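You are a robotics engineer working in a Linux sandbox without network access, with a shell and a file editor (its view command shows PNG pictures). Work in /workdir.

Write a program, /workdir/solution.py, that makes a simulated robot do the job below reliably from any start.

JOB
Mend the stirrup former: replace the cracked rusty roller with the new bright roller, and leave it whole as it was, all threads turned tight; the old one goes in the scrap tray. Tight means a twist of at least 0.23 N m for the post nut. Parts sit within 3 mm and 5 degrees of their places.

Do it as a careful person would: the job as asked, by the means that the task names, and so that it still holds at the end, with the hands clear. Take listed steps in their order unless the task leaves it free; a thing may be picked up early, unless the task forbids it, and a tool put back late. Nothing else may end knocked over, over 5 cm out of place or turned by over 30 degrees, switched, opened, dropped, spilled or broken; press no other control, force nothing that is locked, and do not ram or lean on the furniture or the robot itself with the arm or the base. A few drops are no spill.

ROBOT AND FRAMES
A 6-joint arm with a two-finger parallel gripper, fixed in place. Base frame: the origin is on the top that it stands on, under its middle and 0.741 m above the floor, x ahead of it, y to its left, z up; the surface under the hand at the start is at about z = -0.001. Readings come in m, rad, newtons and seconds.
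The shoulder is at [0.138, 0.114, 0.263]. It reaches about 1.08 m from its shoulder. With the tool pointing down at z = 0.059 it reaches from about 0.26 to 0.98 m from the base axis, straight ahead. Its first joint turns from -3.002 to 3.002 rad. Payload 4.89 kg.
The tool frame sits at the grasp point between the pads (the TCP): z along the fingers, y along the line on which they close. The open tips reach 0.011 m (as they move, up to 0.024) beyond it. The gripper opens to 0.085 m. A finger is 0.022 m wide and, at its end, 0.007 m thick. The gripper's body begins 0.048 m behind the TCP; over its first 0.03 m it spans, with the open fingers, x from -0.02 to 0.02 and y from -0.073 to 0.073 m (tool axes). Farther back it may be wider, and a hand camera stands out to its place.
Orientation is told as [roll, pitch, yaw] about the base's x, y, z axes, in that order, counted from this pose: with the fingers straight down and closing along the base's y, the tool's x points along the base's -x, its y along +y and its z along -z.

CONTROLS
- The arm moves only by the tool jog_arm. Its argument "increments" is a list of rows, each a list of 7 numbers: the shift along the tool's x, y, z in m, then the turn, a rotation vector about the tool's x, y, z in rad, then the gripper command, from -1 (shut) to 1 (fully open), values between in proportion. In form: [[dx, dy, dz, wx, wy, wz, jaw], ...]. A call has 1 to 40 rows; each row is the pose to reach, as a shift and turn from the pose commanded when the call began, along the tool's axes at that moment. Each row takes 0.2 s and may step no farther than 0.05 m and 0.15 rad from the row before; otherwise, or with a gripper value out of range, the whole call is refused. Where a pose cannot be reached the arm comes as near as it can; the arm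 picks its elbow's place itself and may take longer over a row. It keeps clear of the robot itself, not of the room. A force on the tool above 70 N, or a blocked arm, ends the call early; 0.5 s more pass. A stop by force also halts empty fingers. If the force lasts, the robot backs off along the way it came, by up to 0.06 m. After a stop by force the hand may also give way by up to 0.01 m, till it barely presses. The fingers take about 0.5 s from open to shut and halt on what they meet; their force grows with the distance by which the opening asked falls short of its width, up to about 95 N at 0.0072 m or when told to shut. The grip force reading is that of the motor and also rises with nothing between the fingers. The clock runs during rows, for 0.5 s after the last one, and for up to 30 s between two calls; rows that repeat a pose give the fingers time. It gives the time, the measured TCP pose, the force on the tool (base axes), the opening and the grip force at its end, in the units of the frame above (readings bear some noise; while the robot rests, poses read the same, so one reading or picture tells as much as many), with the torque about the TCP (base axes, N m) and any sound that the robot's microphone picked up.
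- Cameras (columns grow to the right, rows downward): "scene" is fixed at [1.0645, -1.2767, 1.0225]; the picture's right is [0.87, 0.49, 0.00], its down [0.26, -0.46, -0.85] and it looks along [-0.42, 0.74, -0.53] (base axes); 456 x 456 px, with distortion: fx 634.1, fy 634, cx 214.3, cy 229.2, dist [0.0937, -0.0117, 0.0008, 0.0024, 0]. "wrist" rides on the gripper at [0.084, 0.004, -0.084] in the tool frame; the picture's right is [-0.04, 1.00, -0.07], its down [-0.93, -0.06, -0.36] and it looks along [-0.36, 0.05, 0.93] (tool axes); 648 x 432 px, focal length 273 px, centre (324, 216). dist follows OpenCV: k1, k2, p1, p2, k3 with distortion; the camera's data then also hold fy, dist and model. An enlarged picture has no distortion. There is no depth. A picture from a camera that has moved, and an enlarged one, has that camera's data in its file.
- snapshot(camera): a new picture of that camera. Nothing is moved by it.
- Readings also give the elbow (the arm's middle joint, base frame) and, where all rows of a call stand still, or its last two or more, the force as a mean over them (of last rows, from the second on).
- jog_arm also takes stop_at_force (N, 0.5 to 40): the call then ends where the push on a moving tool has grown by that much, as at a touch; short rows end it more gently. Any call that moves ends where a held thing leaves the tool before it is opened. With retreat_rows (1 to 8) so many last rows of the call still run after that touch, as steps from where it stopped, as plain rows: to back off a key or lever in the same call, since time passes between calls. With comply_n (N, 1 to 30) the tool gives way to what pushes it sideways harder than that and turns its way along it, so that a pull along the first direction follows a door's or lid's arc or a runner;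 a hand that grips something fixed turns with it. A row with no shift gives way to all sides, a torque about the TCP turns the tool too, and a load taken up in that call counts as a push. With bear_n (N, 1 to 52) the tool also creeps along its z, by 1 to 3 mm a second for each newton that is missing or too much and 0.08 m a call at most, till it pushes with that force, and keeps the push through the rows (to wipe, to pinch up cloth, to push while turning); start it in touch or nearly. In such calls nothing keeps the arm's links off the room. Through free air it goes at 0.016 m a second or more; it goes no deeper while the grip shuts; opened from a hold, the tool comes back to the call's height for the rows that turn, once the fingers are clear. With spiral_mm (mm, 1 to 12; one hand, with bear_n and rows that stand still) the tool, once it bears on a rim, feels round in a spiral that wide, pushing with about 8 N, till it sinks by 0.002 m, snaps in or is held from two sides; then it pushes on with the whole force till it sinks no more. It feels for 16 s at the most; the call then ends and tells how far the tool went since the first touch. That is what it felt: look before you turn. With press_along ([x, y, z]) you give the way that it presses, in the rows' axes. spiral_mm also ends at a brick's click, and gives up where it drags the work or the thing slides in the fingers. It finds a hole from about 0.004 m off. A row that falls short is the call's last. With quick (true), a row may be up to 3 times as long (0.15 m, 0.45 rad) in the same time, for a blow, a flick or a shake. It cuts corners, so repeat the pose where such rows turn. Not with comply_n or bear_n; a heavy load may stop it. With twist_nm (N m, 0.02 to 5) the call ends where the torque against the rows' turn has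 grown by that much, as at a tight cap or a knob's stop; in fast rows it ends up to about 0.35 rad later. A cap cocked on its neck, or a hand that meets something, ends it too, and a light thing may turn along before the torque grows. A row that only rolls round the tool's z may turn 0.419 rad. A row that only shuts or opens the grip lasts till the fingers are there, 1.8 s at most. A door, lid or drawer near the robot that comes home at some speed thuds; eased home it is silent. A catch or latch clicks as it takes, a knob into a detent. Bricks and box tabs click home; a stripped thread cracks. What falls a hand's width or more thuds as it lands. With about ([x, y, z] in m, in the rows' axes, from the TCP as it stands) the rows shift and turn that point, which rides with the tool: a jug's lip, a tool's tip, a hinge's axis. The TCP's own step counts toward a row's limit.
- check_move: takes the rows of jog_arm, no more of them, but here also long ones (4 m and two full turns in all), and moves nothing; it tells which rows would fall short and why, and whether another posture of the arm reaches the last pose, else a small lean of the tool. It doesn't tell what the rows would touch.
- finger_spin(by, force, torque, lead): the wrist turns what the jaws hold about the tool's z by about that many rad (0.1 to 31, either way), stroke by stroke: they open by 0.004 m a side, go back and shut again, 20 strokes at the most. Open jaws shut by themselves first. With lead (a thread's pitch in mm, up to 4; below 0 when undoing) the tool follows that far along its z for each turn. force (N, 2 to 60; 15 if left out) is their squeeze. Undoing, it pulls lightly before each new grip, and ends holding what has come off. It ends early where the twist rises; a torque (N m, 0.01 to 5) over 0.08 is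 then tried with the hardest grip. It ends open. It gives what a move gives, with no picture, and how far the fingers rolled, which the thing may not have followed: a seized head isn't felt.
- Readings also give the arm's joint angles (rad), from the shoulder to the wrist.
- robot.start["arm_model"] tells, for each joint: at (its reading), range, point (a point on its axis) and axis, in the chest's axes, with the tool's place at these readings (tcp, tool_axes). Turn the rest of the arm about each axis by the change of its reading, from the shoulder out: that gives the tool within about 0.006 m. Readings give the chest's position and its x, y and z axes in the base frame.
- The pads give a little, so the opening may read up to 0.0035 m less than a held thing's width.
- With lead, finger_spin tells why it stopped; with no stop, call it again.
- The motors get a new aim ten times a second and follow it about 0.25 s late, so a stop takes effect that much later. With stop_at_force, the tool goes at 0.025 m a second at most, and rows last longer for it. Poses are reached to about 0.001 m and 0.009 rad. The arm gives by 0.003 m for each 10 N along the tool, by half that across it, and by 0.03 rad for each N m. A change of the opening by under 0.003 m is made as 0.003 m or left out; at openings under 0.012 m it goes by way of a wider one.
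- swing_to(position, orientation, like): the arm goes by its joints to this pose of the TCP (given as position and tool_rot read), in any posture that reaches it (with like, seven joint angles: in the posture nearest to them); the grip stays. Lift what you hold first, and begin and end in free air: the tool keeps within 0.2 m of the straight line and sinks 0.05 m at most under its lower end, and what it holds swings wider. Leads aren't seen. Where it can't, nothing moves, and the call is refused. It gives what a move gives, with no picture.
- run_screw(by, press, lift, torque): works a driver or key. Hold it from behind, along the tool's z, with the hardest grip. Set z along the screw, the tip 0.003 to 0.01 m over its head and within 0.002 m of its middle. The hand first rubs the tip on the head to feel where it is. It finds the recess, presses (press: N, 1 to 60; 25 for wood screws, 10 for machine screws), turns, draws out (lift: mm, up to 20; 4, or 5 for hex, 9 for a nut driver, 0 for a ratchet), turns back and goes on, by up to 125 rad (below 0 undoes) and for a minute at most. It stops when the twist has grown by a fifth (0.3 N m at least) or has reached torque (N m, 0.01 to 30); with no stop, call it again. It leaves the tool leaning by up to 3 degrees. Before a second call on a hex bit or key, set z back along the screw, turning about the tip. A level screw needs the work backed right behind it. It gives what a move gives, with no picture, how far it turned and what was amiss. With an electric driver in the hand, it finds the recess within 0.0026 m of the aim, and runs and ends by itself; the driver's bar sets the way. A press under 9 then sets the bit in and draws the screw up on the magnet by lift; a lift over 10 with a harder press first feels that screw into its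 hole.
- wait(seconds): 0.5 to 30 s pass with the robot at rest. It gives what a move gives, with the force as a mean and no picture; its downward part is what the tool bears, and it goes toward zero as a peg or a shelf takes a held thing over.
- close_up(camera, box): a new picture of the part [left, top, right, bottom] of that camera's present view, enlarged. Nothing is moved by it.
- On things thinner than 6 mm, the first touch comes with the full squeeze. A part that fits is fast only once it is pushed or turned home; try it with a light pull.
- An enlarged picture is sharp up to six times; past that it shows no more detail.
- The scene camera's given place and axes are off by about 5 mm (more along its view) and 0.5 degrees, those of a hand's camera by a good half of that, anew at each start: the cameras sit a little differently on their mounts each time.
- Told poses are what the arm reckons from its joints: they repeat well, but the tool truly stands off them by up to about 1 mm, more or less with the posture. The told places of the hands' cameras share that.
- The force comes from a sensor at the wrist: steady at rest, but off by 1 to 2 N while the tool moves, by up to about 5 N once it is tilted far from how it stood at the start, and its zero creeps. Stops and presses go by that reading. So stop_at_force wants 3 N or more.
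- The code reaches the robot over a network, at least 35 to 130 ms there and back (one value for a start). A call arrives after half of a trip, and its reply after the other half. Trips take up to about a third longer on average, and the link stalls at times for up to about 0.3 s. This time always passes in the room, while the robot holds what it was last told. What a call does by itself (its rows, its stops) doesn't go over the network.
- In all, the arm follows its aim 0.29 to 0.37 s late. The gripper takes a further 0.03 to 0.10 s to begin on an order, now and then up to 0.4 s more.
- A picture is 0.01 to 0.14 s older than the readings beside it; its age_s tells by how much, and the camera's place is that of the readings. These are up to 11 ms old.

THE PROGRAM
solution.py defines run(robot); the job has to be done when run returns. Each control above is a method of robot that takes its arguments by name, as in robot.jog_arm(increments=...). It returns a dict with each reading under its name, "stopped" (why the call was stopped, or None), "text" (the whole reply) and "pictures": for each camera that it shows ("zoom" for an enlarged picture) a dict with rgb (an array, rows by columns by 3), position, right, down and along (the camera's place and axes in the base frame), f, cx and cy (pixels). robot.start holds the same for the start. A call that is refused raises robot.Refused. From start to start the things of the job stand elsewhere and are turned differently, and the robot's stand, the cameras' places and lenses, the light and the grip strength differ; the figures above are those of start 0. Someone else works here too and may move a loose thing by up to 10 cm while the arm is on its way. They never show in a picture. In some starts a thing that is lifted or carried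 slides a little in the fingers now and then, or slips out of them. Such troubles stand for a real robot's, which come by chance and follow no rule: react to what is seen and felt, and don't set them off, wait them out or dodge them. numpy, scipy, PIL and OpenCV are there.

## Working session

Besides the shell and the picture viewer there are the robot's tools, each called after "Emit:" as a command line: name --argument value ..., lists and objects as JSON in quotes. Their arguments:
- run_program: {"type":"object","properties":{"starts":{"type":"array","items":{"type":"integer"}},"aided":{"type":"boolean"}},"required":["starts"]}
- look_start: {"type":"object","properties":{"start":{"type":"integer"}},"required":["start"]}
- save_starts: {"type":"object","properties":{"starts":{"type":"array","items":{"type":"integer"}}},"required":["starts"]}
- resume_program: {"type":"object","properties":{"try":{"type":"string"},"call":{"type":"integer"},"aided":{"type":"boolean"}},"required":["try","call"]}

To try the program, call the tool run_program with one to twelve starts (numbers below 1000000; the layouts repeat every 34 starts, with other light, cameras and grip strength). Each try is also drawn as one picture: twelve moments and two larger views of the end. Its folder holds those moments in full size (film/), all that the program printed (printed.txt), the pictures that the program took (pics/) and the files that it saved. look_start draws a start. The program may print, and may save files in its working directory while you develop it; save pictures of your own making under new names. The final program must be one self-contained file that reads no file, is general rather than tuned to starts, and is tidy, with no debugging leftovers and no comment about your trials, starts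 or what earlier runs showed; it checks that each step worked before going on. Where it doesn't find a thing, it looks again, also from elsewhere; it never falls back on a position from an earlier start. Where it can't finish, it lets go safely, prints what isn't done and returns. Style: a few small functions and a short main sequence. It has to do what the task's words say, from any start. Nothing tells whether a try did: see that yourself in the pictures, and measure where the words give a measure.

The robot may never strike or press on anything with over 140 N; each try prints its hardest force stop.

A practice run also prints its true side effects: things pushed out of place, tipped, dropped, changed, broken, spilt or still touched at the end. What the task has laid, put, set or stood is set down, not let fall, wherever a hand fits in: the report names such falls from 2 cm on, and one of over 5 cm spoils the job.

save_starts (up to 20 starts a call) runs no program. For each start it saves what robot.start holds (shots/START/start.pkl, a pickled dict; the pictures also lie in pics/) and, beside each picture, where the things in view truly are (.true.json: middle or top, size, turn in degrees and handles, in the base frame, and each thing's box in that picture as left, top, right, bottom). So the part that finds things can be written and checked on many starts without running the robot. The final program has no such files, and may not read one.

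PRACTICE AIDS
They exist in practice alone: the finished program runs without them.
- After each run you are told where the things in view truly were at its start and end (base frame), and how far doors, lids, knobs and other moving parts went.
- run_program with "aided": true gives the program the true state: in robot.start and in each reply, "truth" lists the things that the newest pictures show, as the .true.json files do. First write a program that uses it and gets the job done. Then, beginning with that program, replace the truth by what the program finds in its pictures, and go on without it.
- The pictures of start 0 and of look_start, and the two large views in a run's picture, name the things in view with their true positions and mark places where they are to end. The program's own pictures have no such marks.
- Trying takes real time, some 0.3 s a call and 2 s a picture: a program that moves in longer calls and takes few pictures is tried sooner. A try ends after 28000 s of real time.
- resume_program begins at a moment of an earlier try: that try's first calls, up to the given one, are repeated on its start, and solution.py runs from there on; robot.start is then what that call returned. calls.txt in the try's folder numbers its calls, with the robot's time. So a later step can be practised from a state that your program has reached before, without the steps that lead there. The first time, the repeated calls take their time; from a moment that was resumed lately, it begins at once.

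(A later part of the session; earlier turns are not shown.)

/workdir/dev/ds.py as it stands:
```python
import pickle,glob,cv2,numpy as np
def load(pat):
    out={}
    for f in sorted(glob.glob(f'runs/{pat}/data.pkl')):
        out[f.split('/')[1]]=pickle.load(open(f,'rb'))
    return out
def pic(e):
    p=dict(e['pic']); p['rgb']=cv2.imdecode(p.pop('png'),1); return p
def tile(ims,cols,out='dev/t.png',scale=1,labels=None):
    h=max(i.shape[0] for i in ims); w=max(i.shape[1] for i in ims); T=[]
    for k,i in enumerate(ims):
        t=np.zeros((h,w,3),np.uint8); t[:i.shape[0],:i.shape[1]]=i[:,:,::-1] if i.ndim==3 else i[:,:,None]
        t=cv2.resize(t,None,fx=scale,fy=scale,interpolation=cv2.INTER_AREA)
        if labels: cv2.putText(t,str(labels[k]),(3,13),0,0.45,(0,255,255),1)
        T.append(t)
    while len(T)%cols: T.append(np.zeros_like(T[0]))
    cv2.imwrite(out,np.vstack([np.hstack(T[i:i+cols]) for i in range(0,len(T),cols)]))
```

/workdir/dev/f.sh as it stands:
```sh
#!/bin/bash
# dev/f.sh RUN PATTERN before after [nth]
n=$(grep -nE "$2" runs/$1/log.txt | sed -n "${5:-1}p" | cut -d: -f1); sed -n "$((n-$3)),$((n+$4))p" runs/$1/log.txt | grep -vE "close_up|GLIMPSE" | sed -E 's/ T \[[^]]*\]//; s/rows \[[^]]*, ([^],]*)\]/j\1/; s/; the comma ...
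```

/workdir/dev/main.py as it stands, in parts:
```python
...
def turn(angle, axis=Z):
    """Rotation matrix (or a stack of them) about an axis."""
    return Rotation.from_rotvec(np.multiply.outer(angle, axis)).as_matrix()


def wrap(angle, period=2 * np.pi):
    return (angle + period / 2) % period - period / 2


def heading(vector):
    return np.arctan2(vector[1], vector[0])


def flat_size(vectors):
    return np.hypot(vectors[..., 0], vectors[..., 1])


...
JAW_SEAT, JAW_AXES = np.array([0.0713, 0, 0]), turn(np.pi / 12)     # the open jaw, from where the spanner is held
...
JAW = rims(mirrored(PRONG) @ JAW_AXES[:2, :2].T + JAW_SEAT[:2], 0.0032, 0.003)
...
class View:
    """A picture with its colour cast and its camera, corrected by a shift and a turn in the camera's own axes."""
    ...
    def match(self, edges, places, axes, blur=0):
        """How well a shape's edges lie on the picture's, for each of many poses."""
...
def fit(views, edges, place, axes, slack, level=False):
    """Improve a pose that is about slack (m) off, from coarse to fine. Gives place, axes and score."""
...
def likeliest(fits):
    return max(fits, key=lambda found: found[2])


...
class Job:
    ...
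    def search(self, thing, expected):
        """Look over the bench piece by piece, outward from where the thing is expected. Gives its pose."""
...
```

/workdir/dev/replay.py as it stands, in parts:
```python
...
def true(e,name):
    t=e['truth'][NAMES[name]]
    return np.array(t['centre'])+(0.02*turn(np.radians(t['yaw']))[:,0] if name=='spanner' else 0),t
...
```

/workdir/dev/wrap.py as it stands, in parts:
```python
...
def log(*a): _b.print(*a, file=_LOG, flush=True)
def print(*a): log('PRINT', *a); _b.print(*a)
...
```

```bash
cd /workdir && cat > dev/jaw.py <<'EOF'
"""per spanner attempt: python3 dev/jaw.py PATTERN"""
import sys,re; sys.path.insert(0,'dev')
from replay import *
num=lambda s:np.array(re.split(r'[ ,]+',s.strip()),float)
for k,E in load(sys.argv[1]).items():
    L=open(f'runs/{k}/log.txt').read().split('\n'); T={e['tag']:e for e in E}
    ref=[e for e in E if 'mount' in e]
    if not ref: continue
    mount,post=ref[0]['mount'],ref[0]['post']
    calls={int(l.split()[0]):l for l in L if re.match(r'\d+ ',l)}
    P=lambda n:num(re.search(r' p \[(.*?)\]',calls[n])[1]); Rr=lambda n:num(re.search(r' r \[(.*?)\]',calls[n])[1])
    for n,l in calls.items():
        if '] 15 ->' in l and str(n-2) in T:
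            e=T[str(n-2)]; v=View(pic(e),mount); c,t=true(e,'spanner'); ax=turn(np.radians(t['yaw']))
            p,a,s=likeliest(fit([v],JAW,c+dz*Z,ax,0.002) for dz in(-0.003,0,0.003))
            H=turn(e['rot'][2]); up=a[:,2]@H
            seat=p+a@JAW_SEAT-e['pos']; seat=P(n-1)+turn(Rr(n-1)[2]-e['rot'][2])@seat
            way=heading(a@JAW_AXES[:,0])+Rr(n-1)[2]-e['rot'][2]; nt=e['truth']['post nut']
            print(k[4:],n,'went %.1f'%(flat_size(P(n)-P(n-1))*1e3),'score %.2f'%s,'pitch/roll',np.degrees(up[:2]).round(1),'seat-post',((seat-post)@turn(way)*1e3).round(1),'post err',((post+.07*Z-nt['centre'])@turn(way)*1e3).round(1),'yaw err %.1f'%np.degrees(wrap(way-np.radians(nt['yaw']),np.pi/3)),'tt',t['tilt'],'w',e['width'])
EOF
python3 dev/jaw.py "036_*"; python3 dev/jaw.py "026_start[24]*";python3 dev/jaw.py "031_start6"; python3 dev/jaw.py "02[1-4]*"
```

```text
start109 63 went 17.8 score 0.57 pitch/roll [-1.  -1.7] seat-post [-36.1   0.3  75.6] post err [-0.7 -0.3  0.6] yaw err 29.7 tt 2 w 0.0186
start109 101 went 17.3 score 0.63 pitch/roll [-1.2 -2. ] seat-post [-35.8   0.1  75.9] post err [-0.7 -0.3  0.6] yaw err 29.5 tt 2 w 0.0186
start109 139 went 34.6 score 0.63 pitch/roll [ 0.2 -2.1] seat-post [-35.3  -0.6  76. ] post err [-0.7 -0.3  0.6] yaw err 29.5 tt 2 w 0.0186
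start109 178 went 19.2 score 0.59 pitch/roll [0.1 2.2] seat-post [-36.5  -0.8  76.3] post err [-0.5 -0.6 -0.4] yaw err 29.9 tt 2 w 0.0186
start109 216 went 18.0 score 0.55 pitch/roll [-0.7 -4.7] seat-post [-34.5   0.9  76.2] post err [-0.3 -0.7 -0.4] yaw err -29.0 tt 2 w 0.0186
start109 254 went 18.9 score 0.58 pitch/roll [-4.3  1.1] seat-post [-36.1   0.4  75.4] post err [-0.5 -0.6 -0.4] yaw err 29.9 tt 2 w 0.0186
start132 85 went 15.7 score 0.38 pitch/roll [-2.8  2.3] seat-post [-36.4  -0.7  75.7] post err [-0.3  0.3  0.7] yaw err 29.9 tt 5 w 0.0175
start132 123 went 34.3 score 0.40 pitch/roll [-1.1  8.4] seat-post [-36.1  -1.2  74.3] post err [-0.3  0.3  0.7] yaw err 28.6 tt 5 w 0.0175
start132 162 went 18.8 score 0.37 pitch/roll [-4.5 -2.4] seat-post [-36.3  -0.6  76.1] post err [-0.1  0.4 -0.3] yaw err -29.9 tt 6 w 0.0175
start132 200 went 35.0 score 0.40 pitch/roll [-0.9 -0.8] seat-post [-37.   -1.3  75.9] post err [-0.2  0.4 -0.3] yaw err 29.3 tt 6 w 0.0175
start25 63 went 18.9 score 0.56 pitch/roll [-5.3  1.8] seat-post [-36.2  -0.1  76.2] post err [-0.1  0.3 -0.3] yaw err 29.6 tt 7 w 0.0189
start25 101 went 21.2 score 0.54 pitch/roll [-5.7  1.2] seat-post [-36.1  -2.2  76.2] post err [-0.1  0.3 -0.3] yaw err 26.1 tt 6 w 0.0189
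start25 139 went 35.5 score 0.54 pitch/roll [-6.   3.8] seat-post [-36.4  -0.2  76.3] post err [-0.1  0.3 -0.3] yaw err 29.5 tt 6 w 0.0183
start25 210 went 9.6 score 0.52 pitch/roll [-3.  -1.7] seat-post [-29.4  20.1  75.1] post err [-0.   0.3 -0.3] yaw err 2.6 tt 7 w 0.0183
start26 63 went 34.7 score 0.51 pitch/roll [-1.3 -1.2] seat-post [-35.6  -0.3  75.8] post err [ 0.1 -0.1  0.1] yaw err -29.4 tt 1 w 0.0188
start26 102 went 35.5 score 0.54 pitch/roll [1.8 3.8] seat-post [-36.2   0.1  76. ] post err [ 0.1 -0.   0.1] yaw err 29.7 tt 1 w 0.0188
start20 91 went 35.5 score 0.59 pitch/roll [-0.2  3.7] seat-post [-36.9   0.   75.9] post err [ 0.2 -0.1 -0.3] yaw err 28.9 tt 2 w 0.0188
start42 91 went 34.5 score 0.63 pitch/roll [-3.3  0.2] seat-post [-35.3  -0.2  76. ] post err [-0.2  0.5  0.3] yaw err 30.0 tt 0 w 0.0186
start6 97 went 35.3 score 0.57 pitch/roll [-1.6 -0.1] seat-post [-36.2  -0.1  75.7] post err [ 0.1 -0.4  0.1] yaw err 30.0 tt 1 w 0.0188
start8 211 went 35.5 score 0.61 pitch/roll [-3.1 -0.5] seat-post [-35.8   0.   75.6] post err [ 1.3  0.5 -0. ] yaw err -29.9 tt 1 w 0.0189
start12 91 went 35.2 score 0.63 pitch/roll [-1.  -1.3] seat-post [-36.4  -0.1  76.1] post err [-0.6 -0.5  1.2] yaw err -29.7 tt 1 w 0.0189
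start23 100 went 35.9 score 0.59 pitch/roll [ 1.1 -4. ] seat-post [-36.2   0.3  75.7] post err [ 0.3  0.3 -0.3] yaw err 29.9 tt 1 w 0.0182
start8 91 went 23.4 score 0.58 pitch/roll [-0.8 -2.2] seat-post [-35.3  -2.9  76.8] post err [ 1.3  0.6 -0. ] yaw err 25.5 tt 0 w 0.0189
start8 140 went 35.7 score 0.57 pitch/roll [-3.2 -1.3] seat-post [-36.    0.1  76. ] post err [ 1.4  0.5 -0. ] yaw err -29.8 tt 1 w 0.0189
```

```bash
cd /workdir && W=170 dev/f.sh 036_start25 "^210 jog" 20 0; echo; grep -E "EXAMINE spanner low|Setback" runs/036_start26/log.txt | cut -c1-110; python3 - <<'EOF'
import sys; sys.path.insert(0,'dev')
from ds import *
ims=[];lab=[]
for r,tags in(('036_start25',['193','194','206','208']),('036_start132',['83','121'])):
    E={e['tag']:e for e in list(load(r).values())[0]}
    for t in tags:
        if t in E: ims.append(pic(E[t])['rgb']); lab.append(r[9:]+' '+t)
for r in('036_start25','036_start132','036_start26'):
    E=[e for e in list(load(r).values())[0]]
    i=[k for k,e in enumerate(E) if e.get('thing')=='spanner'][2]; ims.append(pic(E[i+1])['rgb']); lab.append(r[9:]+' rest')
tile(ims,4,labels=lab,scale=0.55)
EOF
```

```text
193 jog_arm 10 j-0.2259 -> t 355.7 p [0.7644, -0.2403, 0.1834] r [0.002, 0.002, 0.799] F [-0.7, 0.0, 0.5] w 0.0333 g 0.1 
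195 jog_arm 3 j-0.2259 -> t 357.8 p [0.6982, -0.1778, 0.1835] r [-0.002, 0.0, 0.799] F [-0.1, 0.0, 0.4] w 0.0333 g 0.1 
196 jog_arm 1 j-0.2259 -> t 358.7 p [0.6981, -0.178, 0.1768] r [0.0, 0.0, 0.797] F [-0.1, 0.1, 0.5] w 0.0333 g 0.2 
  EXAMINE spanner low True score 0.36 err [-1.33 -0.29 -2.26] tilt 6.9 (true 7)
> straddle spanner
198 jog_arm 33 j-0.2235 -> t 366.3 p [0.6972, -0.1768, 0.1764] r [-0.003, 0.0, 2.876] F [-0.4, 0.2, 0.2] w 0.0333 g 0.0 
199 jog_arm 2 j-0.2235 -> t 367.4 p [0.6971, -0.1759, 0.1139] r [-0.003, 0.0, 2.878] F [-0.3, -0.4, 0.6] w 0.0333 g 0.1 
200 jog_arm 16 j-0.2235 5 -> t 371.3 p [0.697, -0.1759, 0.0359] r [-0.003, 0.0, 2.878] F [-0.7, 0.4, 0.4] w 0.0333 g 0.1 
201 jog_arm 9 j-0.2235 5 -> t 373.8 p [0.6972, -0.1758, 0.0191] r [-0.003, 0.0, 2.878] F [-0.7, 0.1, 0.2] w 0.0333 g 0.0 
202 jog_arm 1 j-0.5765 -> t 375.1 p [0.6972, -0.1758, 0.0193] r [-0.003, 0.0, 2.878] F [-0.2, -0.2, 0.6] w 0.0189 g 1.9 
203 jog_arm 1 j-1.0 -> t 376.9 p [0.6973, -0.1758, 0.0193] r [-0.004, 0.003, 2.878] F [-0.3, 0.2, 0.5] w 0.0183 g 85.3 
204 jog_arm 8 j-1.0 -> t 379.2 p [0.6972, -0.1758, 0.1137] r [-0.004, 0.002, 2.878] F [-0.4, -0.1, -1.4] w 0.0183 g 85.3 
205 jog_arm 15 j-1.0 -> t 382.9 p [0.4111, -0.1685, 0.1134] r [-0.005, 0.002, -1.526] F [0.2, 0.2, -0.7] w 0.0183 g 84.9 
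207 jog_arm 2 j-1.0 -> t 384.1 p [0.4131, -0.1688, 0.0984] r [-0.006, 0.002, -1.534] F [-0.7, 0.1, -0.6] w 0.0183 g 85.6 
209 jog_arm 2 j-1.0 -> t 385.4 p [0.4141, -0.1684, 0.0861] r [-0.006, 0.002, -1.534] F [-0.5, 0.3, -0.6] w 0.0183 g 85.4 
210 jog_arm 36 j-1.0 15 -> t 389.3 p [0.417, -0.1593, 0.0874] r [-0.002, -0.005, -1.529] F [-0.7, -0.4, -0.4] w 0.0183 g 85.6 stopped in row 17: the force on the tool cha

  EXAMINE spanner low True score 0.34 err [-0.09 -1.2   1.73] tilt 0.0 (true 2)
  EXAMINE spanner low True score 0.31 err [-0.31 -0.4   1.48] tilt 0.7 (true 2)
  EXAMINE spanner low True score 0.33 err [-0.2   0.04  1.4 ] tilt 0.0 (true 2)
  EXAMINE spanner low True score 0.31 err [-1.45 -0.38  7.07] tilt 4.1 (true 7)
  EXAMINE spanner low False score 0.32 err [-0.51  0.02  6.58] tilt 7.3 (true 7)
  EXAMINE spanner low True score 0.36 err [ 1.46 -0.81 -1.5 ] tilt 4.6 (true 7)
PRINT Setback: the spanner is not in its place.
  EXAMINE spanner low True score 0.40 err [ 0.1  -0.86  4.48] tilt 5.4 (true 7)
  EXAMINE spanner low False score 0.19 err [-39.19  26.29   0.69] tilt 2.2 (true 2)
  EXAMINE spanner low True score 0.28 err [-0.7  -0.62  1.52] tilt 0.0 (true 2)
PRINT Setback: the spanner is not in its place.
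  EXAMINE spanner low True score 0.28 err [-1.02 -0.92  4.58] tilt 4.6 (true 2)
  EXAMINE spanner low True score 0.36 err [-0.41 -0.41  1.82] tilt 0.0 (true 2)
```

View /workdir/dev/t.png

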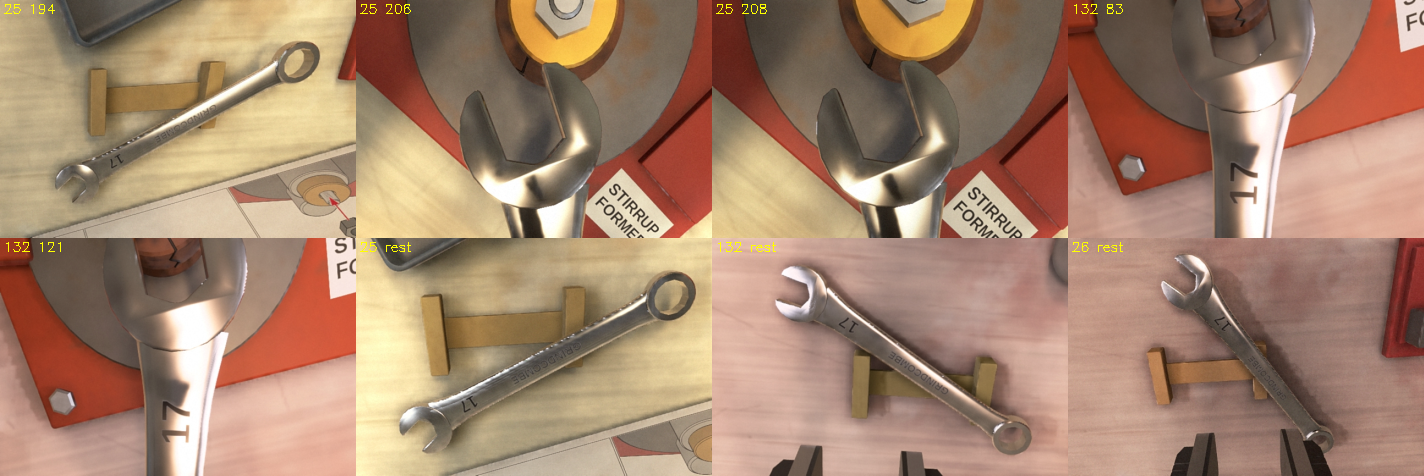

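```bash
cd /workdir && python3 - <<'EOF'
import glob,re,numpy as np
T=[];F=[];G=[];GF=[];M=[]
for f in sorted(glob.glob('runs/0[23]*/log.txt')):
    if f<'runs/022': continue
    for l in open(f):
        m=re.match(r'  EXAMINE spanner (low|high) (True|False) score (\S+) err \[(.*?)\] tilt (\S+)',l)
        if m: (T if np.linalg.norm(np.array(m[4].split(),float))<12 else F).append(float(m[3]))
        m=re.match(r'  GLIMPSE spanner half \S+ \[(.*?)\] \[(.*?)\] (\d) (none|err \[(.*?)\])',l)
        if m:
            a,b=float(m[1].split()[0]),float(m[2].split()[0])
            if m[5] and np.linalg.norm(np.array(m[5].split(),float))<15: G.append(a); M.append(round(a-b,2))
            else: GF.append(max(a,b))
print('examine true',sorted(T)[:12],len(T)); print('examine false',sorted(F)); print('glimpse true',sorted(G)[:10],'margin',sorted(M)[:10]); print('glimpse false',sorted(GF))
EOF
```

```text
examine true [0.28, 0.28, 0.31, 0.31, 0.32, 0.33, 0.34, 0.35, 0.35, 0.36, 0.36, 0.36] 84
examine false [0.19, 0.26]
glimpse true [0.34, 0.35, 0.35, 0.35, 0.36, 0.36, 0.36, 0.36, 0.36, 0.37] margin [-0.1, -0.09, -0.08, -0.08, -0.07, -0.07, -0.05, -0.05, -0.05, -0.05]
glimpse false [0.21, 0.26, 0.43, 0.43, 0.47, 0.47, 0.48, 0.48, 0.48, 0.48, 0.48, 0.49, 0.49, 0.5]
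```

```bash
cd /workdir && wc -l dev/main.py && sed -n 1,330p dev/main.py
```

```text
901 dev/main.py
"""Mend the stirrup former: nut and collar off, old roller into the tray, new roller on, collar on, nut tight."""
from contextlib import suppress
from itertools import product

import cv2
import numpy as np
from scipy.optimize import least_squares
from scipy.spatial.transform import Rotation

X, Y, Z = np.eye(3)
DOWN = np.diag([-1.0, 1.0, -1.0])
SHOULDER = np.array([0.06, 0, 0])        # the arm's first axis
STAND = np.array([-0.1, 0, 0])           # the middle of the robot's stand
NEAR = 0.29                              # nearer to the first axis the hand has to lean to get down to the bench
WRIST_RANGE = 2.93
LOW, HIGH = 0.122, 0.33                  # heights of the TCP over the bench: to carry, and to pass over everything
ROLLER_SEAT, COLLAR_SEAT, NUT_SEAT = 0.037, 0.060, 0.070    # heights of the parts' middles on the post
NUT_START = 0.0785                       # height of the nut's middle where its thread begins
TIGHT = 0.4                              # N m, well over the twist asked for
SEEN, SEEN_ASKEW = 0.26, 0.35            # least edge scores of a thing that is really there: level, or not
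ASKEW = 0.12                             # rad; a smaller tilt is taken for an error of sight


class Setback(Exception):
    """A step did not work out."""


# ---------------------------------------------------------------- shapes

def turn(angle, axis=Z):
    """Rotation matrix (or a stack of them) about an axis."""
    return Rotation.from_rotvec(np.multiply.outer(angle, axis)).as_matrix()


def wrap(angle, period=2 * np.pi):
    return (angle + period / 2) % period - period / 2


def heading(vector):
    return np.arctan2(vector[1], vector[0])


def flat_size(vectors):
    return np.hypot(vectors[..., 0], vectors[..., 1])


def tilt(axes):
    return np.arccos(min(1.0, abs(axes[2, 2])))


def levelled(axes):
    """The same turn about the upright without the tilt; what is upside down stays so."""
    return turn(heading(axes[:, 0])) @ turn(np.pi * (axes[2, 2] < 0), X)


def circle(radius, sides=36, at=(0, 0), phase=0.0):
    angle = phase + np.arange(sides) * 2 * np.pi / sides
    return np.c_[np.cos(angle), np.sin(angle)] * radius + at


def box(x0, x1, y0, y1):
    return np.array([[x0, y0], [x1, y0], [x1, y1], [x0, y1]])


def mirrored(half):
    return np.vstack([half, half[::-1] * [1, -1]])


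def rim(outline, z, gap=1.0, facing=1, walled=False):
    """Edge samples along a closed outline: rows of point, tangent, two face normals and a smooth flag."""
    rows = []
    for a, b in zip(outline, np.roll(outline, -1, 0)):
        length = np.linalg.norm(b - a)
        along = np.r_[(b - a) / length, 0]
        wall = np.cross(along, Z) if walled else facing * Z
        count = max(1, round(length / gap))
        rows += [np.r_[a + (b - a) * (k + 0.5) / count, z, along, facing * Z, wall, 0] for k in range(count)]
    return np.array(rows)


def rims(outline, z, gap=1.0, walled=False):
    """The same outline on the upper and the lower face."""
    return np.vstack([rim(outline, side * z, gap, side, walled) for side in (1, -1)])


def prism(outline, half, gap):
    """Edge samples of an upright prism; of a many-sided one's wall only the outline shows."""
    sides = np.roll(outline, -1, 0) - outline
    normals = np.c_[sides[:, 1], -sides[:, 0], np.zeros(len(sides))] / flat_size(sides)[:, None]
    count = round(2 * half / gap)
    upright = [np.r_[corner, half * ((2 * k + 1) / count - 1), Z, one, other, len(outline) > 8]
               for corner, one, other in zip(outline, np.roll(normals, 1, 0), normals) for k in range(count)]
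    return np.vstack([rims(outline, half, gap, True), upright])


def sleeve(radius, half, bore, bevel):
    """Edge samples of a chamfered round part with a bevelled bore."""
    return np.vstack([prism(circle(radius), half - 0.001, 0.004), rims(circle(radius - 0.001), half),
                      rims(circle(bore + bevel, 18), half), rims(circle(bore, 18), half - bevel)])


FORMER = np.vstack([rim(box(-0.0844, 0.1246, -0.0746, 0.0746), 0.012, 0.008),       # plate, about the post's foot
                    rim(box(0.0685, 0.1148, -0.0476, -0.0176), 0.012, 0.008),       # label
                    rim(box(0.0746, 0.115, 0.0315, 0.056), 0.044, 0.008),           # stop block
                    rim(box(-0.186, -0.058, -0.0135, 0.0135) @ turn(0.206)[:2, :2], 0.023, 0.008),   # lever
                    rim(circle(0.062), 0.0205),                                     # disc
                    rim(circle(0.013, 12, (-0.008, 0.045)), 0.046),                 # pin
                    rim(circle(0.018, 18), 0.065)])                                 # top of the stack
TRAY = np.vstack([prism(box(-0.069, 0.069, -0.054, 0.054), 0.017, 0.008),
                  rim(box(-0.066, 0.066, -0.051, 0.051), -0.013, 0.016)])
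ROLLER = sleeve(0.023, 0.016, 0.0103, 0.0015)
COLLAR = sleeve(0.018, 0.006, 0.0053, 0.001)
NUT = np.vstack([prism(circle(0.0098, 6, phase=np.pi / 6), 0.004, 0.0015), rims(circle(0.005, 18), 0.004)])
JAW_SEAT, JAW_AXES = np.array([0.0713, 0, 0]), turn(np.pi / 12)     # the open jaw, from where the spanner is held
PRONG = np.vstack([[[-0.0097, 0.0008], [-0.0055, 0.0086], [0.0126, 0.0087], [0.0118, 0.012]],
                   circle(0.0188, 20, (-0.0025, 0))[3:10]])
SHANK = np.array([[-0.1, 0.008], [-0.02, 0.0086], [0.03, 0.0096], [0.05, 0.012]])
JAW = rims(mirrored(PRONG) @ JAW_AXES[:2, :2].T + JAW_SEAT[:2], 0.0032, 0.003)
SPANNER = np.vstack([JAW, rims(mirrored(SHANK), 0, 0.012),
                     *[rims(circle(radius, 20, (-0.1131, 0)), 0.005) for radius in (0.0133, 0.0097)]])


def swivels(count, period=2 * np.pi, axes=np.eye(3)):
    return list(turn(np.arange(count) * period / count) @ axes)


LEANING = swivels(16, axes=turn(0.5, Y)) + swivels(16, axes=turn(1.0, Y)) + swivels(24, np.pi, turn(np.pi / 2, Y))


# ---------------------------------------------------------------- seeing

def edge_field(rgb, sigma):
    """Edges as a two-channel field: the doubled gradient angle, scaled by the local contrast."""
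    image = cv2.GaussianBlur(np.sqrt(rgb.astype(np.float32) + 4), (0, 0), sigma)
    gx, gy = cv2.Sobel(image, -1, 1, 0), cv2.Sobel(image, -1, 0, 1)
    field = np.dstack([(gx * gx - gy * gy).sum(2), 2 * (gx * gy).sum(2)])
    size = np.sqrt(np.linalg.norm(field, axis=2)) + 1e-6
    peak = cv2.dilate(size, np.ones((5, 5), np.uint8))
    return field / (size * (peak + 2 * np.median(size) + 0.3))[..., None]


def edge_code(step):
    """What the edge field holds on an edge that runs along this step in the picture."""
    du, dv = np.moveaxis(step, -1, 0)
    return np.stack([dv * dv - du * du, -2 * du * dv], -1) / (du * du + dv * dv + 1e-12)[..., None]


def sample(image, uv):
    return cv2.remap(image, uv.astype(np.float32), None, cv2.INTER_LINEAR)


def exposure(edges, eye):
    """How squarely each edge sample faces the eye (given in the shape's own frame), from 0 to 1."""
    sight = eye / np.linalg.norm(eye, axis=-1, keepdims=True)
    one, other = sight @ edges[:, 6:9].T, sight @ edges[:, 9:12].T
    return np.where(edges[:, 12] > 0, one * other < 0, np.clip(1.5 * np.maximum(one, other), 0, 1))


class View:
    """A picture with its colour cast and its camera, corrected by a shift and a turn in the camera's own axes."""

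    def __init__(self, picture, mount=np.zeros(6), cast=0.0):
        self.picture, self.rgb, self.cast, self.fields = picture, picture["rgb"], cast, {}
        axes = np.array([picture[key] for key in ("right", "down", "along")])
        self.eye = picture["position"] + mount[:3] @ axes
        self.axes = Rotation.from_rotvec(mount[3:]).as_matrix() @ axes

    def local(self, points):
        return (points - self.eye) @ self.axes.T

    def project(self, points):
        pic, local = self.picture, self.local(points)
        xy = np.clip(local[..., :2] / np.maximum(local[..., 2:], 1e-3), -2, 2)
        if "dist" in pic:
            r2 = np.minimum((xy * xy).sum(-1, keepdims=True), 1.0)
            xy = xy * (1 + r2 * (pic["dist"][0] + r2 * pic["dist"][1]))
        return xy * [pic["f"], pic.get("fy", pic["f"])] + [pic["cx"] - 0.5, pic["cy"] - 0.5]

    def pixel_size(self, point):
        return max(self.local(point)[2], 0.02) / self.picture["f"]

    def from_above(self, middle, half, cell):
        """The level plane through middle as a map: its image, where it is in view, and its points."""
        steps = np.arange(-round(half / cell), round(half / cell) + 1) * cell
        points = middle + steps[None, :, None] * X + steps[:, None, None] * Y
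        uv, last = self.project(points), np.array(self.rgb.shape[1::-1]) - 1
        smooth = cv2.GaussianBlur(self.rgb, (0, 0), max(0.3, 0.4 * cell / self.pixel_size(middle)))
        return sample(smooth, np.clip(uv, 0, last)), ((uv > 0) & (uv < last)).all(-1), points

    def field(self, blur):
        if blur not in self.fields:
            self.fields[blur] = cv2.GaussianBlur(self.field(0), (0, 0), blur) if blur else edge_field(self.rgb, 1.2)
        return self.fields[blur]

    def match(self, edges, places, axes, blur=0):
        """How well a shape's edges lie on the picture's, for each of many poses."""
        shown = exposure(edges, np.einsum("nji,nj->ni", axes, self.eye - places))
        edges, shown = edges[shown.any(0)], shown[:, shown.any(0)]
        points = places[:, None] + edges[:, :3] @ axes.transpose(0, 2, 1)
        uv = self.project(points)
        code = edge_code(self.project(points + 1e-4 * edges[:, 3:6] @ axes.transpose(0, 2, 1)) - uv)
        return ((sample(self.field(blur), uv) * code).sum(-1) * shown).sum(1) / np.maximum(shown.sum(1), 1)

    def warmth(self, points):
        """How much redder than blue the picture is at these points."""
        red, _, blue = np.median(sample(self.rgb, self.project(points)[None])[0], 0) + 1
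        return (red - blue) / (red + blue) - self.cast


def propose(view, edges, stances, middle, half, cell):
    """Slide a shape, in each of its stances, over a level square about middle: the three likeliest poses."""
    rise = np.median(edges[exposure(edges, view.eye - middle) > 0, 2]) * Z
    plane = middle + rise
    image, inside, points = view.from_above(plane, half + np.abs(edges[:, :3]).max(), cell)
    field = cv2.GaussianBlur(edge_field(image, 0.7), (0, 0), 0.7) * inside[..., None]

    def cast(spots):
        sight = spots - view.eye
        return (view.eye + sight * (plane[2] - view.eye[2]) / sight[:, 2:] - plane)[:, :2] / cell

    maps = []
    for axes in stances:
        weights = exposure(edges, (view.eye - middle) @ axes)
        shown, weights = edges[weights > 0], weights[weights > 0, None] / weights.sum()
        spots = middle + shown[:, :3] @ axes.T
        cells = np.round(cast(spots)).astype(int)
        reach = np.abs(cells).max()
        kernel = np.zeros((2 * reach + 1, 2 * reach + 1, 2), np.float32)
        code = edge_code(cast(spots + 1e-4 * shown[:, 3:6] @ axes.T) - cast(spots))
        np.add.at(kernel, (cells[:, 1] + reach, cells[:, 0] + reach), code * weights)
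        maps.append(sum(cv2.filter2D(field[..., k], -1, kernel[..., k], borderType=cv2.BORDER_CONSTANT)
                        for k in (0, 1)))
    scores, stance = np.max(maps, 0), np.argmax(maps, 0)
    scores[np.abs(points - plane).max(-1) > half] = -1
    poses = []
    for _ in range(3):
        best = np.unravel_index(scores.argmax(), scores.shape)
        poses.append((points[best] - rise, stances[stance[best]]))
        scores[flat_size(points - points[best]) < 6 * cell] = -1
    return poses


def fit(views, edges, place, axes, slack, level=False):
    """Improve a pose that is about slack (m) off, from coarse to fine. Gives place, axes and score."""
    random = np.random.default_rng(0)
    sight = (place - views[0].eye) / np.linalg.norm(place - views[0].eye)
    scale = slack * np.diag([1, 1, 1, *np.array([not level, not level, 1]) * 1.5 / np.abs(edges[:, :3]).max()])
    scale[:3, :3] += 2 * slack * np.outer(sight, sight)
    mean, spread = np.zeros(6), np.eye(6)

    def poses(amounts):
        steps = amounts @ scale
        return place + steps[:, :3], Rotation.from_rotvec(steps[:, 3:]).as_matrix() @ axes

    for width in slack * np.array([0.6, 0.25, 0.1, 0]):
        blurs = [round(width / view.pixel_size(place), 1) for view in views]
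        for _ in range(4):
            amounts = mean + random.standard_normal((150, 6)) @ np.linalg.cholesky(spread).T
            scores = sum(view.match(edges, *poses(amounts), blur * (blur > 0.6)) for view, blur in zip(views, blurs))
            best = amounts[np.argsort(-scores)[:20]]
            spread = 0.35 * spread + 0.65 * (best - mean).T @ (best - mean) / len(best)
            mean = best.mean(0)
    places, turned = poses(mean[None])
    play = np.array(list(product(np.linspace(-0.001, 0.001, 15), repeat=2)))     # views disagree by about so much
    return places[0], turned[0], min(view.match(edges, places + play @ view.axes[:2], turned).max() for view in views)


def likeliest(fits):
    return max(fits, key=lambda found: found[2])


def convincing(axes, score):
    return score > (SEEN_ASKEW if tilt(axes) > ASKEW else SEEN)


class Thing:
    """Something on the bench: its shape, the ways it may lie, its colour and, once seen, its pose."""

    def __init__(self, name, edges, upright, upset=(), warmth=(-1, 1), width=0.0, bite=0.003):
        self.name, self.edges, self.warmth = name, edges, warmth
        self.width, self.bite = width, bite         # between the fingers; how far their tips reach below its middle
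        self.stances = [(stances, stances is upright) for stances in (upright, upset) if len(stances)]
        self.radius, self.half = flat_size(edges).max(), edges[:, 2].max()
        self.place, self.axes = None, np.eye(3)

    def points(self, place, axes):
        return place + self.edges[:, :3] @ axes.T

    def encloses(self, points, place, axes):
        """Whether any of the points would lie well inside the thing in this pose."""
        local, extent = (points - place) @ axes, np.abs(self.edges[:, :3]).max(0)
        return ((np.abs(local) < extent - 0.003).all(1) & (flat_size(local) < self.radius - 0.003)).any()

    def face(self, place, axes):
        """Points on the upper face of a round part."""
        return place + np.c_[circle(0.74 * self.radius), np.full(36, np.copysign(self.half, axes[2, 2]))] @ axes.T

    def glimpse(self, view, middles, half):
        """The poses about these middles in which a picture seems to show the thing, the likeliest first."""
        cell, found = np.clip(self.radius / 12, 0.0008, 0.003), []
        for (stances, level), middle in product(self.stances, middles):
            for guess in propose(view, self.edges, stances, middle, half, cell):
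                place, axes, score = fit([view], self.edges, *guess, cell, level)
                if convincing(axes, score) and self.warmth[0] < view.warmth(self.face(place, axes)) < self.warmth[1]:
                    found.append((score + 0.06 * level, place, axes))
        poses = []
        for _, place, axes in sorted(found, key=lambda item: -item[0]):
            if all(flat_size(place - other) > 0.03 for other, _ in poses):
                poses.append((place, axes))
        return poses


def redness(view):
    """A map of the reachable bench by how red it looks, and its points."""
    image, inside, points = view.from_above(np.zeros(3), 0.8, 0.005)
    red, green, blue = np.moveaxis(image + 8.0, -1, 0)
    scores = cv2.GaussianBlur(np.log(np.maximum(red / np.maximum(green, blue), 1)) ** 2 * inside, (0, 0), 14)
    return np.where((np.abs(flat_size(points) - 0.53) < 0.25) & (points[..., 0] > 0), scores, -1), points


def solve_mount(views, places):
    """The correction of the hand camera under which all views see one thing in the same place."""
    def errors(guess):
        rows = [guess[:3] / 0.003, guess[3:6] / 0.005]
        for view, place in zip(views, places):
            seen, meant = view.local(place), View(view.picture, guess[:6]).local(guess[6:])
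            rows.append((seen - meant * [seen[2] / meant[2], seen[2] / meant[2], 1]) / [0.0001, 0.0001, 0.002])
        return np.concatenate(rows)

    solved = least_squares(errors, np.r_[np.zeros(6), places[-1]], x_scale=0.001).x
```

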